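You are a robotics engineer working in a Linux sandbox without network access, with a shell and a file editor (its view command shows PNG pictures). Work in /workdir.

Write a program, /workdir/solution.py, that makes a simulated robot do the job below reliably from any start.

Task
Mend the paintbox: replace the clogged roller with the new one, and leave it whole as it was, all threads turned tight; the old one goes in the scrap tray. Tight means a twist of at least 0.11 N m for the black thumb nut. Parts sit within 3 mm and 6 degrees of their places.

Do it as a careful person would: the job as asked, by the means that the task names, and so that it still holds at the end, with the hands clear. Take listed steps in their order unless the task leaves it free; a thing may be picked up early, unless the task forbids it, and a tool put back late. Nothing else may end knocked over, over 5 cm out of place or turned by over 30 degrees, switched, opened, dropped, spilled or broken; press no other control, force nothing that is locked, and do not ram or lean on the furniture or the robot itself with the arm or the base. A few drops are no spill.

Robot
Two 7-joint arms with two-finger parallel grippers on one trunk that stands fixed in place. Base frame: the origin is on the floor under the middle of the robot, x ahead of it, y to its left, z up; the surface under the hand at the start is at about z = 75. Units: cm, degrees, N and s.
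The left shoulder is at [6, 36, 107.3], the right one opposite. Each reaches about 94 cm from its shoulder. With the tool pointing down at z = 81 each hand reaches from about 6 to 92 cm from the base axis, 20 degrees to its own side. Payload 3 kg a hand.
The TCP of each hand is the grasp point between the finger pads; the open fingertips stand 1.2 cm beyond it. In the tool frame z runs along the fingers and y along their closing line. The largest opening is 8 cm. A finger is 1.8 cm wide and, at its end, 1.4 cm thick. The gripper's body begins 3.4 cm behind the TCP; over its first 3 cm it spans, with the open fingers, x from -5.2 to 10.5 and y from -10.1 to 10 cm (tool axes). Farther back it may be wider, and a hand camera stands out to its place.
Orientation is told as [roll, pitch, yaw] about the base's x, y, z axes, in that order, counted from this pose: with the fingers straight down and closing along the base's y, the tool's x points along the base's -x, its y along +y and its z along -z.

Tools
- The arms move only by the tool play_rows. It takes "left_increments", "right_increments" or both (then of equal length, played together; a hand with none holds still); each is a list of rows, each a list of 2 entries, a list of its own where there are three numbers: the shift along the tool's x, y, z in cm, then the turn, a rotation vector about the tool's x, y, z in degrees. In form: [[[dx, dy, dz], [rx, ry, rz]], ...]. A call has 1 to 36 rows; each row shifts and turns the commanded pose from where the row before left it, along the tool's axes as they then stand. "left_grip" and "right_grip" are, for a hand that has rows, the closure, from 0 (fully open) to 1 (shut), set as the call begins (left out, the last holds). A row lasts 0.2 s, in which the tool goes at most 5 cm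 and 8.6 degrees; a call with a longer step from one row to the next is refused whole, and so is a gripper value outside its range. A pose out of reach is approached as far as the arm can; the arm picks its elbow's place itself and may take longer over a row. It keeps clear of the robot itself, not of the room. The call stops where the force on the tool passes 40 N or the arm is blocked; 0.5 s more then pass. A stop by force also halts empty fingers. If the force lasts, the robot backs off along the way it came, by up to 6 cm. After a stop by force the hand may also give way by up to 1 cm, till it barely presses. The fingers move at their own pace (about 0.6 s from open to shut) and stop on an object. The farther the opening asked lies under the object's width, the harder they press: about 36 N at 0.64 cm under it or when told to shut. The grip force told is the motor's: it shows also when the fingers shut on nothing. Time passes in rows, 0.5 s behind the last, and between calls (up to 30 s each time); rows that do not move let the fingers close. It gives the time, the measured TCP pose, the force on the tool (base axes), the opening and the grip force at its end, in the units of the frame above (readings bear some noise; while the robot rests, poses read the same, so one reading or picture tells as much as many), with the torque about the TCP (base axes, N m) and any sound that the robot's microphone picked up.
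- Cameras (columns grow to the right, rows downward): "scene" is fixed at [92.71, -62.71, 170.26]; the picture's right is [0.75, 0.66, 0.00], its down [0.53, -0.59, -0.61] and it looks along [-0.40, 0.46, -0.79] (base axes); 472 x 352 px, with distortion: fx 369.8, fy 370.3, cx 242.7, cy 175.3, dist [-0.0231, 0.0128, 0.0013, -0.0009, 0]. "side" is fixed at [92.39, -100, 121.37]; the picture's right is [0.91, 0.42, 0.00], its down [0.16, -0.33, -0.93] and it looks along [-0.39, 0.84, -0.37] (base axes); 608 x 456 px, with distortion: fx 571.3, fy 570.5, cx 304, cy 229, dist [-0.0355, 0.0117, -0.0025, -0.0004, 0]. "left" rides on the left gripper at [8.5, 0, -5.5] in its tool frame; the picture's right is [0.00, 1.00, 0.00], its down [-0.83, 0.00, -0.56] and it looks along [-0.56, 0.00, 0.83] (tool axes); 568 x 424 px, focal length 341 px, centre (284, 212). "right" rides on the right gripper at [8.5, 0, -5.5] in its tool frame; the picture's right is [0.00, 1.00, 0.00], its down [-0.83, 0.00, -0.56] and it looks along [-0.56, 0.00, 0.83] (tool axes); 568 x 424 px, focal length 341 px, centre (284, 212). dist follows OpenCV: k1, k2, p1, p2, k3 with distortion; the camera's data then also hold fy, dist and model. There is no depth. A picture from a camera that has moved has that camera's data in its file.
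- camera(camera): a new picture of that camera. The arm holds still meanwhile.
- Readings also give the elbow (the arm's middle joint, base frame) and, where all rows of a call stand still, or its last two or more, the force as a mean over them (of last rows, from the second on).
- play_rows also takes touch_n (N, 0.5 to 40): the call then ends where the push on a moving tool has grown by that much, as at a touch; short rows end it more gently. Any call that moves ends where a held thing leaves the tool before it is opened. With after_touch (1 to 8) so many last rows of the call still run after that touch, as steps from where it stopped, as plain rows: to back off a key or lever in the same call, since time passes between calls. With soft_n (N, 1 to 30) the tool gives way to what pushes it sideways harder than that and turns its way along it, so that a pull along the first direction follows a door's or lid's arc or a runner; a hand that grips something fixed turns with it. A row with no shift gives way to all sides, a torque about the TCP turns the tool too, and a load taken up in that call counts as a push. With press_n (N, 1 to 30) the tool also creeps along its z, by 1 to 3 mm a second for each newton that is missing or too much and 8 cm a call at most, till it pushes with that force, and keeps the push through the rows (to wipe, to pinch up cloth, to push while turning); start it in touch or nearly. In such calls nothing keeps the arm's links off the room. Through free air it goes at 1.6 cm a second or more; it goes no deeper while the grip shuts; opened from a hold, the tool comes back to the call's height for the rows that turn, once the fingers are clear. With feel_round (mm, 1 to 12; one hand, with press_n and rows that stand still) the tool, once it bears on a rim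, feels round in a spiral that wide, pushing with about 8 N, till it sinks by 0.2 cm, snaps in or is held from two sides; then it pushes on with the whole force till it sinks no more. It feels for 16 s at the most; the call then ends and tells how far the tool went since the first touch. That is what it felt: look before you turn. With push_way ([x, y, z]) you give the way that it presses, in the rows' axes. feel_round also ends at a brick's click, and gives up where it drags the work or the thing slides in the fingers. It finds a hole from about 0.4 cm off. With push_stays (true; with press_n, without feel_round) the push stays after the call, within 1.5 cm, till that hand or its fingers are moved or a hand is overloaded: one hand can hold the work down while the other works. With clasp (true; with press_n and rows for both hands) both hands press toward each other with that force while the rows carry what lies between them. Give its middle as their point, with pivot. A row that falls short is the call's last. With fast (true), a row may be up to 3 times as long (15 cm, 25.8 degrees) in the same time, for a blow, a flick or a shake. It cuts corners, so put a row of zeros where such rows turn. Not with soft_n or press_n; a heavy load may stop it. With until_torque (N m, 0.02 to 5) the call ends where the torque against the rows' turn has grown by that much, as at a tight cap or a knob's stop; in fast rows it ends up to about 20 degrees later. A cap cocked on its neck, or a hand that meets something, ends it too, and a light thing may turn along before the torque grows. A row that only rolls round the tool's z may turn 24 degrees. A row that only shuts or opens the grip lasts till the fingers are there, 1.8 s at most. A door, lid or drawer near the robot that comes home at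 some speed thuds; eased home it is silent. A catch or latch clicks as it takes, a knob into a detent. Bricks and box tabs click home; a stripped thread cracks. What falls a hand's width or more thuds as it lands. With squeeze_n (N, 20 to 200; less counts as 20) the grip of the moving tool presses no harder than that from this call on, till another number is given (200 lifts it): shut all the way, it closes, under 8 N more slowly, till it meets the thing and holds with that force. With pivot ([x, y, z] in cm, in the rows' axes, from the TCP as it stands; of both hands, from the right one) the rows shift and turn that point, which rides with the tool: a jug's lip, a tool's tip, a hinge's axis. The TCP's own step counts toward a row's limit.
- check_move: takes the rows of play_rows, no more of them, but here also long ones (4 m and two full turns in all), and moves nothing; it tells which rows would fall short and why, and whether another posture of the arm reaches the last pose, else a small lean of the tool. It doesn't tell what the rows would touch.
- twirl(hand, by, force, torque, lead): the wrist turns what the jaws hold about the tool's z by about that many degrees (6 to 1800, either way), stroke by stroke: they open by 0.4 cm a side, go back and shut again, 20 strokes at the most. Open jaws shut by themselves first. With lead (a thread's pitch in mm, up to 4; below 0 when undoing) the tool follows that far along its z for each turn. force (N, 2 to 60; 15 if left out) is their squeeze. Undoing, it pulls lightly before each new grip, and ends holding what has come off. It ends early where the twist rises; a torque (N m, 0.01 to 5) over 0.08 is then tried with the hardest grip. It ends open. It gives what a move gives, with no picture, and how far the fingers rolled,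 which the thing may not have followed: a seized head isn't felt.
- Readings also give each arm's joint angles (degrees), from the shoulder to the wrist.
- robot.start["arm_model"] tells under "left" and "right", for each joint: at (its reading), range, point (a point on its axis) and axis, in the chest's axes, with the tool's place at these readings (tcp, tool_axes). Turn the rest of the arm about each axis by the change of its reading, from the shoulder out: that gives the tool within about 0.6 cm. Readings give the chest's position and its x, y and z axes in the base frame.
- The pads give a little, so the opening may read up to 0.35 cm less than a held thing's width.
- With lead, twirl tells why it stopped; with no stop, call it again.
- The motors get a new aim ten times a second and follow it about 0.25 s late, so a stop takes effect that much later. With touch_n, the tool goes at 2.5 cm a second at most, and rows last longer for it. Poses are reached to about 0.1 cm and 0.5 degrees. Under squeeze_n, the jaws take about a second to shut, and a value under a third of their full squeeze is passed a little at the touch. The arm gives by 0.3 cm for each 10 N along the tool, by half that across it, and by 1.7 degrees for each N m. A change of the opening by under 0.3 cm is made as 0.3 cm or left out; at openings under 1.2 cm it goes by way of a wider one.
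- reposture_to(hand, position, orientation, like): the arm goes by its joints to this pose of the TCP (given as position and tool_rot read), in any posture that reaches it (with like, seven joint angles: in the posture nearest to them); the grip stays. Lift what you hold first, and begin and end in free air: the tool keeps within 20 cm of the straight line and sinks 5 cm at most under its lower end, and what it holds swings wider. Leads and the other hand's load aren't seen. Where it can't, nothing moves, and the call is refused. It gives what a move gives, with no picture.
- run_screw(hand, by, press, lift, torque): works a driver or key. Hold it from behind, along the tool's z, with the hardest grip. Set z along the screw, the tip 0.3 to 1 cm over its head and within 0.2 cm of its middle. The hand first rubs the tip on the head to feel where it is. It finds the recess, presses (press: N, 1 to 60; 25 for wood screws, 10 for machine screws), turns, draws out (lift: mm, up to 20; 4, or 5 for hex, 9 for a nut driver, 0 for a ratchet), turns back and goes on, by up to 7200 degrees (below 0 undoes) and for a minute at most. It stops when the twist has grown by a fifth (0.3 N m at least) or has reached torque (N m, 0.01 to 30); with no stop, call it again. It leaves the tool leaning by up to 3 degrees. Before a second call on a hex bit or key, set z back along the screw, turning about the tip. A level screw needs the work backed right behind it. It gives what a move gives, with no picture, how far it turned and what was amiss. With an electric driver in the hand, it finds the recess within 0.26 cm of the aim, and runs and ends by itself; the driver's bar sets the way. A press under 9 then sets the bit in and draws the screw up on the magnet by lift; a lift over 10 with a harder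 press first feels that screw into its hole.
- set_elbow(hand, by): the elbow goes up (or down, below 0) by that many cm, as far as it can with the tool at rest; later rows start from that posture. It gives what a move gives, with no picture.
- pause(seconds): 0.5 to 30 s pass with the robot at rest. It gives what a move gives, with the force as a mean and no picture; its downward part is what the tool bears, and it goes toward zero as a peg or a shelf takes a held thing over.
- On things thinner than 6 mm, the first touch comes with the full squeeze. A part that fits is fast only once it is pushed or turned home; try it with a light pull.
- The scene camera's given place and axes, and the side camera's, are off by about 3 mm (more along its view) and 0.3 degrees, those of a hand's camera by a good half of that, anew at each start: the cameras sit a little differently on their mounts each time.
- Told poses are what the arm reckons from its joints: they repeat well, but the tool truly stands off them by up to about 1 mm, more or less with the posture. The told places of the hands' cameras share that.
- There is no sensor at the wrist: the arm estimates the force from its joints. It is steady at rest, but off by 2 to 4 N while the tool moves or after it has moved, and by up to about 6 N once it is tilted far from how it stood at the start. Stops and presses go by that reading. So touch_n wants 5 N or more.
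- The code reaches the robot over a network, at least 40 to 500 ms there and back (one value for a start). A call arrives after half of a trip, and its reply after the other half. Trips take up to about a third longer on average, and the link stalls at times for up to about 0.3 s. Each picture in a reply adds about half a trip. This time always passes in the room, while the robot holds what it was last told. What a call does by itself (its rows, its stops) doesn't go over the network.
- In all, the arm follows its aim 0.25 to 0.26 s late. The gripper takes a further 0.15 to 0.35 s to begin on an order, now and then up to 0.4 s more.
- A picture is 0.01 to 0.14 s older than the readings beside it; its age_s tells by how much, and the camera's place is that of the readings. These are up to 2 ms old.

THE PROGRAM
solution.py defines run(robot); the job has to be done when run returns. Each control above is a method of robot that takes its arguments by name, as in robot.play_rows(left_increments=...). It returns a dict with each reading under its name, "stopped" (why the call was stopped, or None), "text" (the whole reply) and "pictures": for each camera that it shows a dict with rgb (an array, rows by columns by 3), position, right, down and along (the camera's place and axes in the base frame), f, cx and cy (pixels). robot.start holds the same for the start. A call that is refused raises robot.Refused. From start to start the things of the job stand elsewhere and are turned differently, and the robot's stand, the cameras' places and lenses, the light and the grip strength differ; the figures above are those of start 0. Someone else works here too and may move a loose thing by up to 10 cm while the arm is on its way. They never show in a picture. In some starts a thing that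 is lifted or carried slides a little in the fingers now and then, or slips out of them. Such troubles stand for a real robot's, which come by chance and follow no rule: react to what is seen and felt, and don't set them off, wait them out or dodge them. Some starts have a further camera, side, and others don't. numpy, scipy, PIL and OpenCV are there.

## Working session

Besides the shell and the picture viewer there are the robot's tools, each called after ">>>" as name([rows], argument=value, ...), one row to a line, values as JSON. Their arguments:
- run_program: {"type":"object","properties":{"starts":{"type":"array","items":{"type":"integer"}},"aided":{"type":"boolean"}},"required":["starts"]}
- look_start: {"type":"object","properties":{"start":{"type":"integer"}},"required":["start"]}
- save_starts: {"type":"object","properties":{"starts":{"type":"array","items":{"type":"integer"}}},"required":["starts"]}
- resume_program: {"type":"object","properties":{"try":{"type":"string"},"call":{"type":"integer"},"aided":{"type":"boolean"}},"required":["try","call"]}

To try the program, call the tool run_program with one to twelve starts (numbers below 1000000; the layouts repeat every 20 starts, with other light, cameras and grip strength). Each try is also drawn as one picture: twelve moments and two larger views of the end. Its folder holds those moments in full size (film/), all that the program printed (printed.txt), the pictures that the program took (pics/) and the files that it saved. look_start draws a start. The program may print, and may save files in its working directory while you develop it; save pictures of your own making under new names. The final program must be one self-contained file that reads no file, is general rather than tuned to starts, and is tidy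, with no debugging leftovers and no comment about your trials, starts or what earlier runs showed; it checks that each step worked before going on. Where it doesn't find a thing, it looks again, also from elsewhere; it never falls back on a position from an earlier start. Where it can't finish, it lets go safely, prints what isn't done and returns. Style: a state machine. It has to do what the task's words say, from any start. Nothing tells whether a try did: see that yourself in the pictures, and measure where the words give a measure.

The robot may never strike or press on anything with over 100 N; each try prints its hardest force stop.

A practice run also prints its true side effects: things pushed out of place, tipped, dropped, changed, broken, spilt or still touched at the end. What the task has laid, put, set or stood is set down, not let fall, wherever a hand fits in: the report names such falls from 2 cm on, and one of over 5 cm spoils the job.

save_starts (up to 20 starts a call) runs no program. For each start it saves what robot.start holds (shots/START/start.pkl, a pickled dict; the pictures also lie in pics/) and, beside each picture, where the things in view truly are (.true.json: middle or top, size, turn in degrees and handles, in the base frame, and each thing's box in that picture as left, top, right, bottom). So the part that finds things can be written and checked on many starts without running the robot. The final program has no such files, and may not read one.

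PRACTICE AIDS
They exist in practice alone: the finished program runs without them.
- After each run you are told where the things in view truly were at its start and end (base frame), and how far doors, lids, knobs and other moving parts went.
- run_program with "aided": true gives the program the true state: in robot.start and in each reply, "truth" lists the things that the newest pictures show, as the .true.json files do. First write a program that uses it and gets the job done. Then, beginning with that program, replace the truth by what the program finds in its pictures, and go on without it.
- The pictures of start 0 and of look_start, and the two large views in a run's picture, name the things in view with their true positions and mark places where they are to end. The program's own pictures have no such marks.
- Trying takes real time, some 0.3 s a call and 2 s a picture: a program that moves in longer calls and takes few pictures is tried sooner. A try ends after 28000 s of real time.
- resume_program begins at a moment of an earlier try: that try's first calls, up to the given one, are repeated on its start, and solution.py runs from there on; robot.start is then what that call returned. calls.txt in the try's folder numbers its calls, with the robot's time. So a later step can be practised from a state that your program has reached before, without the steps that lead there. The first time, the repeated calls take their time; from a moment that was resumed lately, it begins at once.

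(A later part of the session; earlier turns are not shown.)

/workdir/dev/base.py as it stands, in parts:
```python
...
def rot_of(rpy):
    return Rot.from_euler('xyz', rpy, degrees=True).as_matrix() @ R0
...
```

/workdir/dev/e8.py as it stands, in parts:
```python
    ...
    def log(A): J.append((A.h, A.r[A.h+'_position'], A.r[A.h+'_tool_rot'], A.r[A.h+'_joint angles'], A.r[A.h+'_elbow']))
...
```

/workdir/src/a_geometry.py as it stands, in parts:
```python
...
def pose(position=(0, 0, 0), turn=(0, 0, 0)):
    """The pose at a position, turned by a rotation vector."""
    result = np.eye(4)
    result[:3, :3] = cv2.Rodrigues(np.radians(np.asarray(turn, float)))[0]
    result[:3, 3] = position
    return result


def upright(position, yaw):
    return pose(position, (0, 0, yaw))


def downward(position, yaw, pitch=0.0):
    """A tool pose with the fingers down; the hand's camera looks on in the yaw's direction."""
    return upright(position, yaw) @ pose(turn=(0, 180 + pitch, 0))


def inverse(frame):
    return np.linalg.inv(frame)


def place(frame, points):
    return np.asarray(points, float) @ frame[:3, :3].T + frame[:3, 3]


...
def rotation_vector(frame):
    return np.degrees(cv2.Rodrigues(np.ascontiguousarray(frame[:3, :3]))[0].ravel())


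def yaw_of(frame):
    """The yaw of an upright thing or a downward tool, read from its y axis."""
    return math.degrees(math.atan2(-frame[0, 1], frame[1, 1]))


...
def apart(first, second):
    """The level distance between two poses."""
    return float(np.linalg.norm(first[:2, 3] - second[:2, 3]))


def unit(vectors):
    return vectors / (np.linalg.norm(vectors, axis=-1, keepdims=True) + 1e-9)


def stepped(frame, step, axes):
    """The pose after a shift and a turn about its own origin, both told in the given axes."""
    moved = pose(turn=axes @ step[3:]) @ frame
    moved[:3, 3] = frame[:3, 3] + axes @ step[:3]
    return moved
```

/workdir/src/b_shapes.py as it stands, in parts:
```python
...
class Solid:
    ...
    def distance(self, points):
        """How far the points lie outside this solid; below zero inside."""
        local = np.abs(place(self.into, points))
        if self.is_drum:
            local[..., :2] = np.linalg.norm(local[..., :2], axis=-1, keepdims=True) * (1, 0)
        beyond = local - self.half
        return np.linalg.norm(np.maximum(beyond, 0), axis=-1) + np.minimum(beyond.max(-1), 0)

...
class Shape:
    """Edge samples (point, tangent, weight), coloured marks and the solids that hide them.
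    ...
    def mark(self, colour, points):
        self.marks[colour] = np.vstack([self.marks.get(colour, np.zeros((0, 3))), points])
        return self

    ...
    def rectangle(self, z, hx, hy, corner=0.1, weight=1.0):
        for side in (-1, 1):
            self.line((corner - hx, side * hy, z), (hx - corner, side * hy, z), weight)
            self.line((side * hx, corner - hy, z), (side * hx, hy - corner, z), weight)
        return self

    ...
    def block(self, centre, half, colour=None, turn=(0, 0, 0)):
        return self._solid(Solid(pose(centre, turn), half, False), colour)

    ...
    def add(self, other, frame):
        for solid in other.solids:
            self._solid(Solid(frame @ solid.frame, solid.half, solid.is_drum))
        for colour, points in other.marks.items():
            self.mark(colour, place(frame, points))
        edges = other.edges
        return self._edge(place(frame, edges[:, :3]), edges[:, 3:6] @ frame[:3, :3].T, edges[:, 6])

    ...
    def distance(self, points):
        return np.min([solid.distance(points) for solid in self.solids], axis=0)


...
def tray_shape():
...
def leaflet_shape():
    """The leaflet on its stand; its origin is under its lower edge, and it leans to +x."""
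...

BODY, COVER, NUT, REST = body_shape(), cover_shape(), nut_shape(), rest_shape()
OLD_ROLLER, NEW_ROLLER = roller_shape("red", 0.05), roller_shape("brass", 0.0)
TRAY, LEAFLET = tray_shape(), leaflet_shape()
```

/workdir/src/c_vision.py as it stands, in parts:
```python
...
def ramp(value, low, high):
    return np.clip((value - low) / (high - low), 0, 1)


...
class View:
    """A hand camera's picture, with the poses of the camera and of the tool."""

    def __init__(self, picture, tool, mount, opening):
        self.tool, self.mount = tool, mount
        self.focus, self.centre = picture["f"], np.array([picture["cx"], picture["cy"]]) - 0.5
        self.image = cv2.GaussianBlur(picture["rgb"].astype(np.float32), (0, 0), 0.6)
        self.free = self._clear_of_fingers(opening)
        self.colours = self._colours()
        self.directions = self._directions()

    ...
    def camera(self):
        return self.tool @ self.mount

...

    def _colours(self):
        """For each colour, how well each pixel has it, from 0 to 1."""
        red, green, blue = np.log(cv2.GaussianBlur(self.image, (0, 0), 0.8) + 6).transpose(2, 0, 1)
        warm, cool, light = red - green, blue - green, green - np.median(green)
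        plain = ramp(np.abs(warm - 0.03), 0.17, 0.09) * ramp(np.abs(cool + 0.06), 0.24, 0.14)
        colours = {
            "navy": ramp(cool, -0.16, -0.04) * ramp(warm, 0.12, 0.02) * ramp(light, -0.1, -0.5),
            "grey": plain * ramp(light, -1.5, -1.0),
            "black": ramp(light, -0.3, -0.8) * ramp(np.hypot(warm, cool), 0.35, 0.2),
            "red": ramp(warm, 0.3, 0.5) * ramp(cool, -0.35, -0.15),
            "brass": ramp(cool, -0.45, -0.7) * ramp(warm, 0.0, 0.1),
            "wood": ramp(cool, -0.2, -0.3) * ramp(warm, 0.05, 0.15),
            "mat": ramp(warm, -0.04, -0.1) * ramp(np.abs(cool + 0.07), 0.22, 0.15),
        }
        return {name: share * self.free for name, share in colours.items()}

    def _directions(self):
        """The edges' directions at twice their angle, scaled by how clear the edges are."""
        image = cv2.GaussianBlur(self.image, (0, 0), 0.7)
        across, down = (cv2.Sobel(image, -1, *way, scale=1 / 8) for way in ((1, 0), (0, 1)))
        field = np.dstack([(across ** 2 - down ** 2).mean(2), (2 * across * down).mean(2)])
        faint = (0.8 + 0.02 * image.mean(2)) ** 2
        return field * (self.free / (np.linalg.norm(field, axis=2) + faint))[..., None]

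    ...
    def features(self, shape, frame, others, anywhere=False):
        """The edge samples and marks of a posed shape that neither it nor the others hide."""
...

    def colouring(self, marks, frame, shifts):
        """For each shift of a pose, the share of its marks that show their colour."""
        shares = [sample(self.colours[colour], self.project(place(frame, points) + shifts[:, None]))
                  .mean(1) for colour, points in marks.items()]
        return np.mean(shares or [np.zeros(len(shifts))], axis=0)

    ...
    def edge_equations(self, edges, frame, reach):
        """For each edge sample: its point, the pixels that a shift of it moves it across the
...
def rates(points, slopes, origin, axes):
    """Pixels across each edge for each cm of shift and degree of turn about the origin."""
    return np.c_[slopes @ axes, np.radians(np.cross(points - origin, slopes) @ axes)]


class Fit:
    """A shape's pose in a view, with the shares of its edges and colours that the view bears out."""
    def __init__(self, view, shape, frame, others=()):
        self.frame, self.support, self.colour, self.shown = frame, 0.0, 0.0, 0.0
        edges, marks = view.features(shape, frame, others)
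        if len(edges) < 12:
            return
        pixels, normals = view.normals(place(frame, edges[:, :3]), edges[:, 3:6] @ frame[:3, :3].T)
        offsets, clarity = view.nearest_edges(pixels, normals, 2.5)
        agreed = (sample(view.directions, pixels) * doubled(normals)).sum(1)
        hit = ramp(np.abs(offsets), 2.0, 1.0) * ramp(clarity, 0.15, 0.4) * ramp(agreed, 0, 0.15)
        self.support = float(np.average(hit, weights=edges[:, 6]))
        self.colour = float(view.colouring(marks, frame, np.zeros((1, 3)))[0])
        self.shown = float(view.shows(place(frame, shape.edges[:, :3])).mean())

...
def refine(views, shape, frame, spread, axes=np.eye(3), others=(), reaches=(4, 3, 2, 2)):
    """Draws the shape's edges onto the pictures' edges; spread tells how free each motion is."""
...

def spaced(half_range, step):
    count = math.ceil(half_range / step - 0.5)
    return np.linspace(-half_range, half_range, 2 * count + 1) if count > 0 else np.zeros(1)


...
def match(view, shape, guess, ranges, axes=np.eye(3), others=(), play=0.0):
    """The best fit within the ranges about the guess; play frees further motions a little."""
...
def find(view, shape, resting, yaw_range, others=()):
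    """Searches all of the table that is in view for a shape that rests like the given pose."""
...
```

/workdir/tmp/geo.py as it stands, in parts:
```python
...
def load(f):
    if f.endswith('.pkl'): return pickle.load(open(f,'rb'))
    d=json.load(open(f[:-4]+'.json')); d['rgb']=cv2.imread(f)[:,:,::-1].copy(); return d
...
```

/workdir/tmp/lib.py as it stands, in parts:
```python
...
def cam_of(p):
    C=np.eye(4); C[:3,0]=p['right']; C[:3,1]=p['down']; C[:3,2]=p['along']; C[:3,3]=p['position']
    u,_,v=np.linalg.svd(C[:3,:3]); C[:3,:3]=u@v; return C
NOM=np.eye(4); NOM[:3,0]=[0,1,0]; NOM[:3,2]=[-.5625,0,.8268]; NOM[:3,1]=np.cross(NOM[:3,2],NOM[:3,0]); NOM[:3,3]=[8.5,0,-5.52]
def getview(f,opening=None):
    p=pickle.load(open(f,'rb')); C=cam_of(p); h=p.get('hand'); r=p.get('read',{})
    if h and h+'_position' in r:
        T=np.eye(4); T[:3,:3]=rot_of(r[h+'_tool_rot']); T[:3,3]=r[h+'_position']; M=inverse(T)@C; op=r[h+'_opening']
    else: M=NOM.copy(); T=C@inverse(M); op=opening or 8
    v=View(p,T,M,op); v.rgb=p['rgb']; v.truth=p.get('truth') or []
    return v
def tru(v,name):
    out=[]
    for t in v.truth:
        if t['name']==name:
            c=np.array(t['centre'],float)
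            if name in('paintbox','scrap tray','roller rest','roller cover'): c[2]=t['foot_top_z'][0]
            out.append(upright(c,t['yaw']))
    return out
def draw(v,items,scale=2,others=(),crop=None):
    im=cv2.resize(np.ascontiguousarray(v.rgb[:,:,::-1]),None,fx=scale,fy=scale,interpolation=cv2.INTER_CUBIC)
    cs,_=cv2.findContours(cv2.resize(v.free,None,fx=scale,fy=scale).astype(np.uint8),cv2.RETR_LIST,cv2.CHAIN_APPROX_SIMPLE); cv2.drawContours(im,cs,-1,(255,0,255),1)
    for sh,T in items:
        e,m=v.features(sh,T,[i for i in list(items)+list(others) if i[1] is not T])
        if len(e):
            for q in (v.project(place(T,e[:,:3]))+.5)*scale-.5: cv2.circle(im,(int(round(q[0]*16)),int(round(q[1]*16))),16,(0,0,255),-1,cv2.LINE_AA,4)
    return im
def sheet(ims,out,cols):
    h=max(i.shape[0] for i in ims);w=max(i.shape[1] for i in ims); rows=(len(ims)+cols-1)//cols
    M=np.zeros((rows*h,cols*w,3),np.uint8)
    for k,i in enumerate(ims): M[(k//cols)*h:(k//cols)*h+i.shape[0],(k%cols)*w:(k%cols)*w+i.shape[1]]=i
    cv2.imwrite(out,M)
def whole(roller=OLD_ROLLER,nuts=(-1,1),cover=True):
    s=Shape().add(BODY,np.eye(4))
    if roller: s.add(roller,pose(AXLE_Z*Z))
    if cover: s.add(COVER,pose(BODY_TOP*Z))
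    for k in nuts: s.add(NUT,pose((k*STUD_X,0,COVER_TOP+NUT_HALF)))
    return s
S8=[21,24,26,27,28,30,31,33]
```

```bash
cd /workdir && cat > tmp/t8.py <<'E'
exec(open('tmp/lib.py').read())
ims=[]
for s,cam in ((11,'side'),(11,'scene'),(6,'scene'),(4,'side')):
    st=pickle.load(open(f'shots/{s}/start.pkl','rb')); p=st['pictures'][cam]; k=2 if cam=='scene' else 1.5
    im=cv2.resize(np.ascontiguousarray(p['rgb'][:,:,::-1]),None,fx=k,fy=k,interpolation=cv2.INTER_CUBIC); C=cam_of(p)
    for h in('left','right'):
        m=st['arm_model'][h]; P=np.array(m['point'])+st['chest position']; A=np.array(m['axis'])
        if s==11 and cam=='side': print(h,A.round(2).tolist())
        T=np.eye(4); T[:3,:3]=rot_of(st[h+'_tool_rot']); T[:3,3]=st[h+'_position']
        w=P[5]; f=A[4]*np.sign(A[4]@(P[4]-P[3])); side=A[5]*np.sign(A[5][1])*(1 if h=='right' else -1)
        sp=[(w-22*f,6),(w-18*f+5*side,4),(w-14*f+8*side,3.2),(w-9*f+9*side,3.2),(w-5*f+9.5*side,3.2),(w+7.5*side,5.5),(w,5.5),(P[3],7)]
        sp+=[(place(T,q),r) for q,r in (((0,0,-23.5),5.2),((0,0,-19),5.2),((0,0,-13.5),4.8),((0,7.2,-6.6),3.4),((0,-7.2,-6.6),3.4),((8.5,0,-5.5),2),((-3.8,0,-6),2),((0,7,-12.5),2.5),((0,-7,-12.5),2.5))]
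        for c,r in sp:
            l=place(inverse(C),c); q=(np.array([p['cx'],p['cy']])+p['f']*l[:2]/l[2])*k
            cv2.circle(im,tuple(int(x) for x in q),int(r*p['f']/l[2]*k),(0,0,255) if h=='left' else (255,0,0),1,cv2.LINE_AA)
    ims.append(im)
sheet(ims,'tmp/a.png',2)
E
python3 tmp/t8.py
```

```text
left [[0.0, 0.0, -1.0], [0.3, 0.95, 0.0], [-0.15, 0.05, -0.99], [0.36, 0.93, -0.01], [-0.77, 0.3, 0.56], [0.37, 0.93, 0.0], [-0.0, -0.0, 1.0]]
right [[0.0, 0.0, 1.0], [0.2, 0.98, 0.0], [-0.21, 0.04, 0.98], [0.2, 0.98, 0.0], [0.79, -0.17, -0.58], [0.2, 0.98, -0.0], [-0.0, 0.0, -1.0]]
```

View /workdir/tmp/a.png

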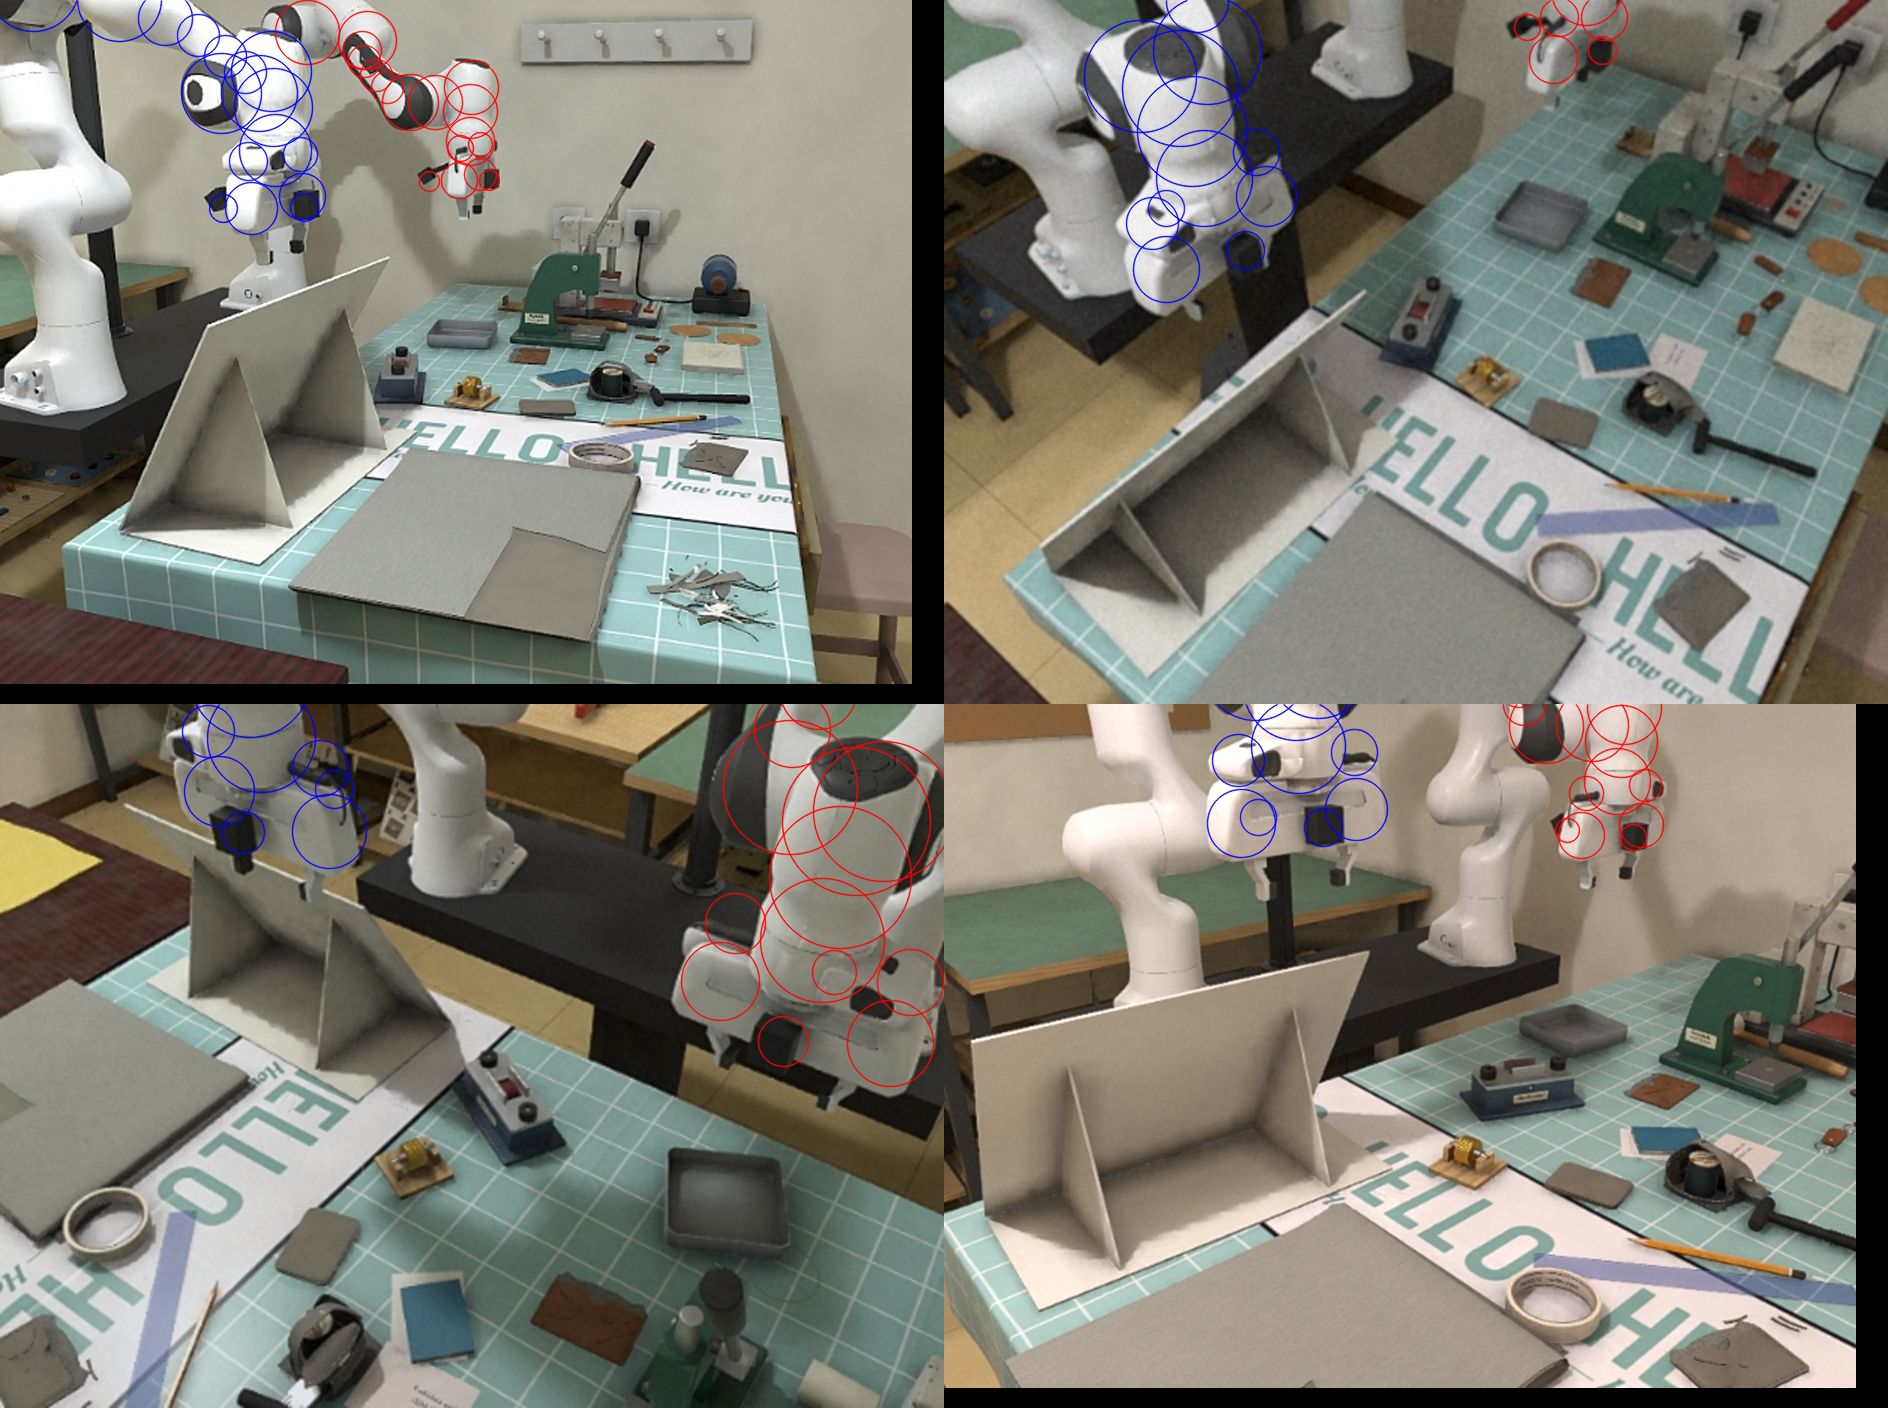

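```bash
cd /workdir && cat > src/d_chain.py <<'E'

# ---------------------------------------------------------------- the arms' kinematics

HAND_BALLS = np.array([
    *[(0, y, z, 3.2) for y in (-7.4, -3, 3, 7.4) for z in (-6.4, -7.4)],
    (9.0, 0, -5.9, 2.2), (5.0, 0, -7.0, 1.5), (-3.6, 0, -5.8, 2.2),
    (0, 7, -12.5, 2.6), (0, -7, -12.5, 2.6), (0, 0, -13.5, 4.8), (0, 0, -19, 5.2), (0, 0, -23.5, 5.2)])
FOREARM_BALLS = np.array([(0, 0, 5.7), (0, 7.5, 5.7), (5, 9.5, 3.4), (9, 9, 3.4), (14, 8, 3.4),
                          (18, 5, 4.2), (22, 0, 6), (30, 0, 6), (38, 0, 7)])


class Chain:
    """An arm's joints and a model of its bulk, as balls."""

    def __init__(self, start, hand):
        model = start["arm_model"][hand]
        chest = pose(start["chest position"])
        chest[:3, :3] = np.transpose(start["chest axes"])
        self.inward = 1 if hand == "right" else -1
        self.rest, self.limits = np.array(model["at"]), np.array(model["range"])
        self.points, self.axes = place(chest, model["point"]), model["axis"] @ chest[:3, :3].T
        self.tool = pose(model["tcp"])
        self.tool[:3, :3] = np.transpose(model["tool_axes"])
        self.tool = chest @ self.tool
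        self.shoulder = self.points[0]

    def forward(self, joints):
        """The joints' points and axes, and the tool's pose."""
        moved, points, axes = np.eye(4), [], []
        for point, axis, angle in zip(self.points, self.axes, joints - self.rest):
            points.append(place(moved, point))
            axes.append(moved[:3, :3] @ axis)
            turn = pose(turn=axis * angle)
            turn[:3, 3] = point - turn[:3, :3] @ point
            moved = moved @ turn
        return np.array(points), np.array(axes), moved @ self.tool

    def solve(self, target, joints, swing=None):
        """The nearest joint angles for a pose, or None; swing puts the elbow so far to the left."""
        left = unit(np.cross(Z, target[:3, 3] - self.shoulder))
        for _ in range(25):
            points, axes, tool = self.forward(joints)
            error = np.r_[target[:3, 3] - tool[:3, 3], rotation_vector(target @ inverse(tool))]
            rows = np.c_[np.radians(np.cross(axes, tool[:3, 3] - points)), axes].T
            if swing is not None:
                error = np.r_[error, swing - left @ (points[3] - self.shoulder)]
                elbow = np.radians(np.cross(axes, points[3] - points)) @ left * (np.arange(7) < 3)
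                rows = np.vstack([rows, elbow])
            if np.abs(error).max() < 0.1:
                within = (joints > self.limits[:, 0] + 4) & (joints < self.limits[:, 1] - 4)
                return joints if within.all() else None
            step = rows.T @ np.linalg.solve(rows @ rows.T + 2e-4 * np.eye(len(rows)), error)
            joints = joints + step * min(1.0, 20 / np.abs(step).max())
        return None

    def balls(self, joints):
        """Centres and radii of balls that cover the hand (less its fingers) and the forearm."""
        points, axes, tool = self.forward(joints)
        back = axes[4] * np.sign(axes[4] @ (points[3] - points[5]))
        forearm = points[5] + FOREARM_BALLS[:, :2] @ np.array([back, self.inward * axes[5]])
        return (np.vstack([place(tool, HAND_BALLS[:, :3]), forearm]),
                np.r_[HAND_BALLS[:, 3], FOREARM_BALLS[:, 2]])


def room(centres, radii, obstacles):
    """The least gap between some balls and the (shape, pose) pairs."""
    return min([(shape.distance(place(inverse(frame), centres)) - radii).min()
                for shape, frame in obstacles], default=99.0)

E
cat > tmp/t9.py <<'E'
exec(open('tmp/lib.py').read())
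def toolpose(p,r):
    T=np.eye(4); T[:3,:3]=rot_of(r); T[:3,3]=p; return T
print(np.abs(downward((1,2,3),30,20)-toolpose((1,2,3),[0,20,30])).max())
def follow(ch,q,A,B,n=12):
    rv=rotation_vector(inverse(A)@B)
    for k in range(1,n+1):
        T=A@pose(turn=rv*k/n); T[:3,3]=A[:3,3]+(B[:3,3]-A[:3,3])*k/n; q=ch.solve(T,q)
    return q
for s in (31,21):
    J,am=pickle.load(open(f'runs/010_start{s}/joints.pkl','rb')); ch=Chain({'arm_model':am,'chest position':[0,0,107.3],'chest axes':np.eye(3)},'left')
    for a,b in ((3,4),(4,5),(6,7),(7,8)):
        q=follow(ch,np.array(J[a][3]),toolpose(*J[a][1:3]),toolpose(*J[b][1:3])); print((q-J[b][3]).round(0),(ch.forward(q)[0][3]-J[b][4]).round(1),(ch.forward(np.array(J[b][3]))[2][:3,3]-J[b][1]).round(2))
for s in range(20):
    T={}
    for f in glob.glob(f'shots/{s}/pics/*.true.json'):
        d=json.load(open(f)); d=d if isinstance(d,list) else d.get('things',d)
        for t in d: T[t['name']]=t
    st=pickle.load(open(f'shots/{s}/start.pkl','rb'))
    if 'leaflet' in T: Lf=upright([*T['leaflet']['centre'][:2],75],T['leaflet']['yaw']+90)@pose((-9.6,0,0))
    elif 'rivet press ram' in T: Lf=upright([*(np.array(T['rivet press ram']['centre'][:2])+(-28,-74)),75],0)@pose((-9.6,0,0))
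    else: continue
    B=upright([*T['paintbox']['centre'][:2],75],T['paintbox']['yaw']); out='%2d'%s
    for h in('left','right'):
        ch=Chain(st,h)
        for nm,poses in(('nut',[downward(place(B,(k*5.2,0,5.95)),y) for k in(-1,1) for y in (-90,-60,-30,0,30,60)]),('rol',[downward(np.array(T['new roller']['centre'])+.4*Z,T['new roller']['yaw']-90)])):
            out+=' | %s %s'%(h[0],nm)
            for sw in(0,8,16):
                qs=[ch.solve(P,np.array([0,20,0,110,0,50,0.]),sw) for P in poses]
                out+=' %5.1f'%min(room(*ch.balls(q),[(LEAFLET,Lf)]) for q in qs) if all(q is not None for q in qs) else '   -- '
    print(out)
E
python3 tmp/t9.py
```

```text
2.220446049250313e-16
[-0. -0.  0.  0. -0. -0.  0.] [0.  0.1 0. ] [ 0.07  0.02 -0.02]
[-1.  0.  1. -0. -1.  0.  0.] [ 0.2  0.2 -0. ] [-0.03 -0.03 -0.02]
[-0. -0.  0.  0. -0.  0.  0.] [ 0.  0. -0.] [ 0.04 -0.02 -0.01]
[ 1. -0. -1.  0.  0. -0. -0.] [-0.  -0.1  0.1] [-0.    0.04 -0.04]
[ 0. -0. -0.  0.  0.  0. -0.] [-0. -0.  0.] [ 0.06  0.03 -0.03]
[-0. -0.  0.  0. -0.  0.  0.] [ 0.  0. -0.] [ 0.04 -0.01 -0.  ]
[ 1. -0. -1.  0.  1. -0. -1.] [-0.2 -0.3  0.1] [-0.04 -0.   -0.07]
[-6. -1.  6. -0.  3.  0. -2.] [-0.2 -1.  -0.1] [-0.   -0.06 -0.  ]
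 0 | l nut  12.0   --    --  | l rol   1.2   4.4   --  | r nut   --   12.0  12.0 | r rol  -2.3   0.4   2.7
 1 | l nut   7.2   --    --  | l rol   5.1   8.8   9.4 | r nut   --    --    --  | r rol   1.3   3.6   5.7
 2 | l nut  10.3   --    --  | l rol   3.6   5.6   5.6 | r nut   --    --   10.3 | r rol  -1.7   1.4   3.8
 3 | l nut   9.5   --    --  | l rol   9.2  12.3  12.3 | r nut   --    9.4   9.4 | r rol   5.6   8.5  10.7
 4 | l nut  10.4   --    --  | l rol   --    --    --  | r nut   --   10.4  10.4 | r rol   0.3   3.1   5.3
 5 | l nut   4.7   --    --  | l rol   1.5   4.7   --  | r nut   --    --    4.7 | r rol  -2.0   0.6   2.8
 6 | l nut   2.9   --    --  | l rol   6.7   9.5   9.5 | r nut   --    --    2.9 | r rol   3.8   6.1   8.2
 7 | l nut   9.4   9.5   --  | l rol   1.8   --    --  | r nut   --    9.1   9.5 | r rol   0.3   2.3   4.4
 8 | l nut  11.1   --    --  | l rol   --    --    --  | r nut   --   10.9  12.1 | r rol   1.4   3.8   5.9
 9 | l nut  11.6  11.6   --  | l rol   5.5   9.0   9.2 | r nut   --    --   11.6 | r rol   1.8   4.2   6.3
10 | l nut  13.2   --    --  | l rol   6.8   6.8   6.8 | r nut   --   13.2  13.2 | r rol   3.8   6.8   6.8
11 | l nut   2.4   --    --  | l rol   --    --    --  | r nut   2.4   2.4   2.4 | r rol   7.6  10.2  11.3
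12 | l nut   9.5   --    --  | l rol   8.4  10.7  10.8 | r nut   --    --    9.5 | r rol   3.6   6.3   8.5
13 | l nut   8.6   --    --  | l rol   1.5   --    --  | r nut   --    8.6   8.6 | r rol  -1.2   1.5   3.7
14 | l nut   7.4   --    --  | l rol  -0.7   2.7   --  | r nut   --    7.3   7.4 | r rol  -1.6  -0.3   1.6
15 | l nut  13.7   --    --  | l rol   2.9   2.9   2.9 | r nut   --    --   13.7 | r rol   0.7   2.9   2.9
16 | l nut  12.9   --    --  | l rol   6.9  10.3   --  | r nut   --   12.9  12.9 | r rol   3.6   6.7   9.0
17 | l nut  11.6   --    --  | l rol   6.0   9.3   --  | r nut   --    --   11.6 | r rol   2.6   5.4   7.7
18 | l nut  11.9   --    --  | l rol   3.5   6.8   8.2 | r nut   --   11.1  11.8 | r rol   1.1   3.1   5.2
19 | l nut  12.3   --    --  | l rol   5.5   6.3   6.4 | r nut   --   12.2  12.3 | r rol   0.5   4.0   6.3
```

```bash
cd /workdir && python3 - <<'E'
f='src/c_vision.py'; s=open(f).read()
s=s.replace('''    def __init__(self, picture, tool, mount, opening):
        self.tool, self.mount = tool, mount
''','''    def __init__(self, picture, tool, mount, opening, tint=None):
        self.tool, self.mount, self.tint = tool, mount, tint
''')
a=s.index('    def _colours'); b=s.index('    def _directions')
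s=s[:a]+'''    def _colours(self):
        """For each colour, how well each pixel has it.  The teal mat tells the camera's tint."""
        red, green, blue = np.log(cv2.GaussianBlur(self.image, (0, 0), 0.8) + 6).transpose(2, 0, 1)
        warm, cool, light = red - green, blue - green, green - np.median(green)
        if self.tint is None:
            lit = (self.free > 0) & (light > -0.4)
            mat = lit & (warm < np.percentile(warm[lit], 10) + 0.07)
            self.tint = np.median(warm[mat]) + 0.18, np.median(cool[mat]) + 0.02
        warm, cool = warm - self.tint[0], cool - self.tint[1]
        plain = ramp(np.abs(cool), 0.17, 0.1)
        colours = {
            "navy": ramp(cool, -0.1, 0.0) * ramp(warm, 0.1, 0.0) * ramp(light, -0.1, -0.5),
            "grey": plain * ramp(np.abs(warm - 0.01), 0.12, 0.07) * ramp(light, -1.5, -1.0),
            "black": ramp(light, -0.3, -0.8) * ramp(np.hypot(warm - 0.02, cool), 0.2, 0.12),
            "red": ramp(warm, 0.25, 0.45) * ramp(cool, -0.3, -0.15),
            "brass": ramp(cool, -0.4, -0.65) * ramp(warm, -0.02, 0.08),
            "wood": ramp(cool, -0.13, -0.23) * ramp(warm, 0.03, 0.12),
            "green": ramp(warm, -0.2, -0.32) * ramp(cool, -0.02, -0.1) * ramp(light, -0.2, -0.5),
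            "mat": plain * ramp(np.abs(warm + 0.18), 0.13, 0.08) * ramp(light, -1.5, -1.2),
        }
        return {name: (share * self.free).astype(np.float32) for name, share in colours.items()}

'''+s[b:]
s=s.replace('''        self.colour = float(view.colouring(marks, frame, np.zeros((1, 3)))[0])
''','''        keyed = {colour: points for colour, points in marks.items() if colour == shape.key}
        self.colour = math.prod(view.colouring(group, frame)[0] for group in (marks, keyed or marks)) ** 0.5
''').replace('def colouring(self, marks, frame, shifts):','def colouring(self, marks, frame, shifts=np.zeros((1, 3))):')
s=s.replace('''def spaced(''','''def calibrate(views, shape, frames, others):
    """How the camera truly sits on its hand, and the shape's pose, from its fits in views
    between which the hand was rolled.  The camera's error turns with the hand; the shape doesn't."""
    spread = np.array([5, 5, 0.01, 0.01, 0.01, 5, 0.3, 0.3, 0.3, 0.3, 0.3, 0.3])
    frame, mount = upright((*frames[0][:2, 3], TABLE), yaw_of(frames[0])), views[0].mount
    for _ in range(3):
        normal, right = np.diag(25 / spread ** 2), np.zeros(12)
        for view, own in zip(views, frames):
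            edges = view.features(shape, own, others)[0]
            points, slopes, offsets, weights = view.edge_equations(edges, own, 2)
            offsets = offsets + ((points - place(frame, edges[:, :3])) * slopes).sum(1)
            rows = np.c_[rates(points, slopes, frame[:3, 3], np.eye(3)),
                         -rates(points, slopes, view.camera[:3, 3], view.tool[:3, :3])]
            normal, right = normal + rows.T * weights @ rows, right + rows.T @ (weights * offsets)
        step = np.linalg.solve(normal, right) * (spread > 0.1)
        frame, mount = stepped(frame, step[:6], np.eye(3)), stepped(mount, step[6:], np.eye(3))
        frames = [frame] * len(views)
        for view in views:
            view.mount = mount
    return mount, frame


def spaced(''').replace('[5, 5, 0.01, 0.01, 0.01, 5,','[5, 5, 1e-4, 1e-4, 1e-4, 5,')
open(f,'w').write(s)
f='src/b_shapes.py'; s=open(f).read()
s=s.replace('''BODY, COVER, NUT''','''def press_shape():
    """The rivet press with its lever; its origin is on the table under the ram."""
    foot = Shape().block((0, 0, 0.6), (10, 4, 0.6)).rectangle(1.1, 10, 4, 0.6)
    foot.mark("green", list(itertools.product(np.arange(-9, 4.0), (-3, 3), [1.2])))
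    shape = Shape("green").add(foot, pose((-7, 0, 0)))
    shape.block((-12, 0, 6.5), (3.5, 1.5, 5.3), "green").block((-6, 0, 15), (8, 1.5, 3.2), "green")
    return shape.block((2.5, 3.4, 26.5), (1.3, 1.3, 13), turn=(0, 28, 0))


BODY, COVER, NUT''').replace('TRAY, LEAFLET = tray_shape(), leaflet_shape()','TRAY, LEAFLET, PRESS = tray_shape(), leaflet_shape(), press_shape()')
open(f,'w').write(s)
f='tmp/lib.py'; s=open(f).read()
s=s.replace("    s=Shape().add(BODY","    s=Shape('navy').add(BODY")
s=s.replace("def getview(f,opening=None):","def getview(f,opening=None,tint=None):").replace("View(p,T,M,op)","View(p,T,M,op,tint)")
open(f,'w').write(s)
E
cat > tmp/t10.py <<'E'
exec(open('tmp/lib.py').read())
ims=[]; W=whole()
for s in S8:
    v=getview(f'runs/010_start{s}/left_s0.pkl'); F=find(v,PRESS,pose((0,0,75)),12); r=[t for t in v.truth if t['name']=='rivet press ram']
    G=find(v,TRAY,pose((0,0,75)),45); G2=[x for x in G if apart(x.frame,G[0].frame)>2]
    print(s,'press',[(f.frame[:2,3].round(1).tolist(),round(f.merit,2)) for f in F[:2]],r[0]['centre'] if r else '','tray %.2f/%.2f'%(G[0].merit,G2[0].merit))
    if s in (24,31): 
        im=draw(v,[(PRESS,F[0].frame)],1.5); ims.append(im)
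    vs=[getview(f'runs/010_start{s}/box{k}.pkl',tint=v.tint) for k in range(3)]; M0=vs[2].mount
    for x in vs: x.tool=x.camera@inverse(M0); x.mount=M0
    T=tru(vs[0],'paintbox')[0]; fr=[match(x,W,T,(.6,.6,0,0,0,2),play=np.array([0,0,.3,.4,.4,0])).frame for x in vs]
    M,B=calibrate(vs,W,fr,()); print('    calib',(M-M0)[:3,3].round(2),rotation_vector(M@inverse(M0)).round(2),'box err',(B-T)[:2,3].round(2),[np.round((refine([x],W,B,np.array([1,1,.2,0,0,2]))-B)[:3,3],3).tolist() for x in vs],[round(Fit(x,W,B).support,2) for x in vs])
st=pickle.load(open('shots/11/start.pkl','rb'))
for cam,k in(('side',1.4),('scene',1.8)):
    p=st['pictures'][cam]; C=cam_of(p); im=cv2.resize(np.ascontiguousarray(p['rgb'][:,:,::-1]),None,fx=k,fy=k,interpolation=cv2.INTER_CUBIC)
    for so in PRESS.solids:
        c=np.array(list(itertools.product((-1,1),repeat=3)))*so.half; l=place(inverse(C)@pose((84,20,75))@so.frame,c); q=((np.array([p['cx'],p['cy']])+p['f']*l[:,:2]/l[:,2:])*k).astype(np.int32)
        cv2.polylines(im,[cv2.convexHull(q)],True,(0,0,255),1)
    ims.append(im)
sheet(ims,'tmp/a.png',2)
E
python3 tmp/t10.py
```

```text
21 press [([70.6, 39.0], 0.8), ([70.5, 39.0], 0.8)] [69.0, 40.0, 89.5] tray 0.78/0.45
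    calib [0.13 0.14 0.06] [-0.2   0.14 -0.03] box err [-0.15 -0.02] [[0.001, -0.003, -0.003], [0.002, 0.001, -0.004], [0.002, 0.012, 0.013]] [0.91, 0.94, 0.87]
24 press [([80.4, 20.2], 0.43), ([60.6, 22.0], 0.15)] [79.0, 20.0, 89.5] tray 0.76/0.65
    calib [ 0.06 -0.1  -0.18] [-0.05  0.34  0.01] box err [ 0.11 -0.07] [[-0.004, -0.005, 0.025], [0.007, 0.002, -0.015], [0.009, 0.016, 0.023]] [0.79, 0.93, 0.86]
26 press [([80.5, 39.7], 0.9), ([62.3, 31.0], 0.2)]  tray 0.86/0.56
    calib [0.02 0.   0.31] [-0.06 -0.09 -0.01] box err [-0.04  0.21] [[-0.004, -0.002, 0.001], [0.008, -0.001, -0.01], [0.005, 0.011, 0.014]] [0.95, 0.95, 0.91]
27 press [([82.6, 29.3], 0.48), ([82.6, 29.3], 0.48)]  tray 0.86/0.71
    calib [ 0.02  0.23 -0.08] [-0.01  0.12 -0.05] box err [0.19 0.06] [[-0.008, 0.003, 0.023], [0.006, -0.002, -0.01], [-0.001, 0.007, 0.008]] [0.93, 0.94, 0.92]
28 press [([80.1, 19.9], 0.49), ([68.6, 19.9], 0.29)] [79.0, 20.0, 89.5] tray 0.86/0.65
    calib [-0.05 -0.23 -0.1 ] [0.   0.25 0.05] box err [-0.12  0.11] [[0.009, 0.005, -0.012], [-0.01, -0.005, 0.013], [0.001, -0.004, -0.004]] [0.89, 0.93, 0.89]
30 press [([70.5, 24.4], 0.53), ([70.5, 24.4], 0.53)] [69.0, 25.0, 89.5] tray 0.73/0.55
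    calib [ 0.09  0.01 -0.04] [-0.03  0.18 -0.01] box err [-0.16 -0.03] [[-0.017, 0.005, 0.036], [0.025, -0.008, -0.043], [0.005, 0.036, 0.04]] [0.93, 0.92, 0.87]
31 press [([82.2, 22.0], 0.38), ([62.5, 25.7], 0.0)]  tray 0.84/0.69
    calib [-0.07 -0.03  0.15] [0.06 0.16 0.01] box err [-0.04  0.05] [[0.012, 0.002, -0.04], [0.007, 0.003, -0.012], [-0.01, 0.033, 0.036]] [0.94, 0.95, 0.9]
33 press [([75.3, 24.6], 0.58), ([69.9, 24.5], 0.49)] [74.0, 25.0, 89.5] tray 0.71/0.60
    calib [ 0.23 -0.19 -0.36] [-0.12  0.15  0.03] box err [ 0.15 -0.08] [[0.023, 0.004, -0.028], [-0.023, -0.007, 0.025], [0.02, -0.011, -0.024]] [0.94, 0.94, 0.92]
```

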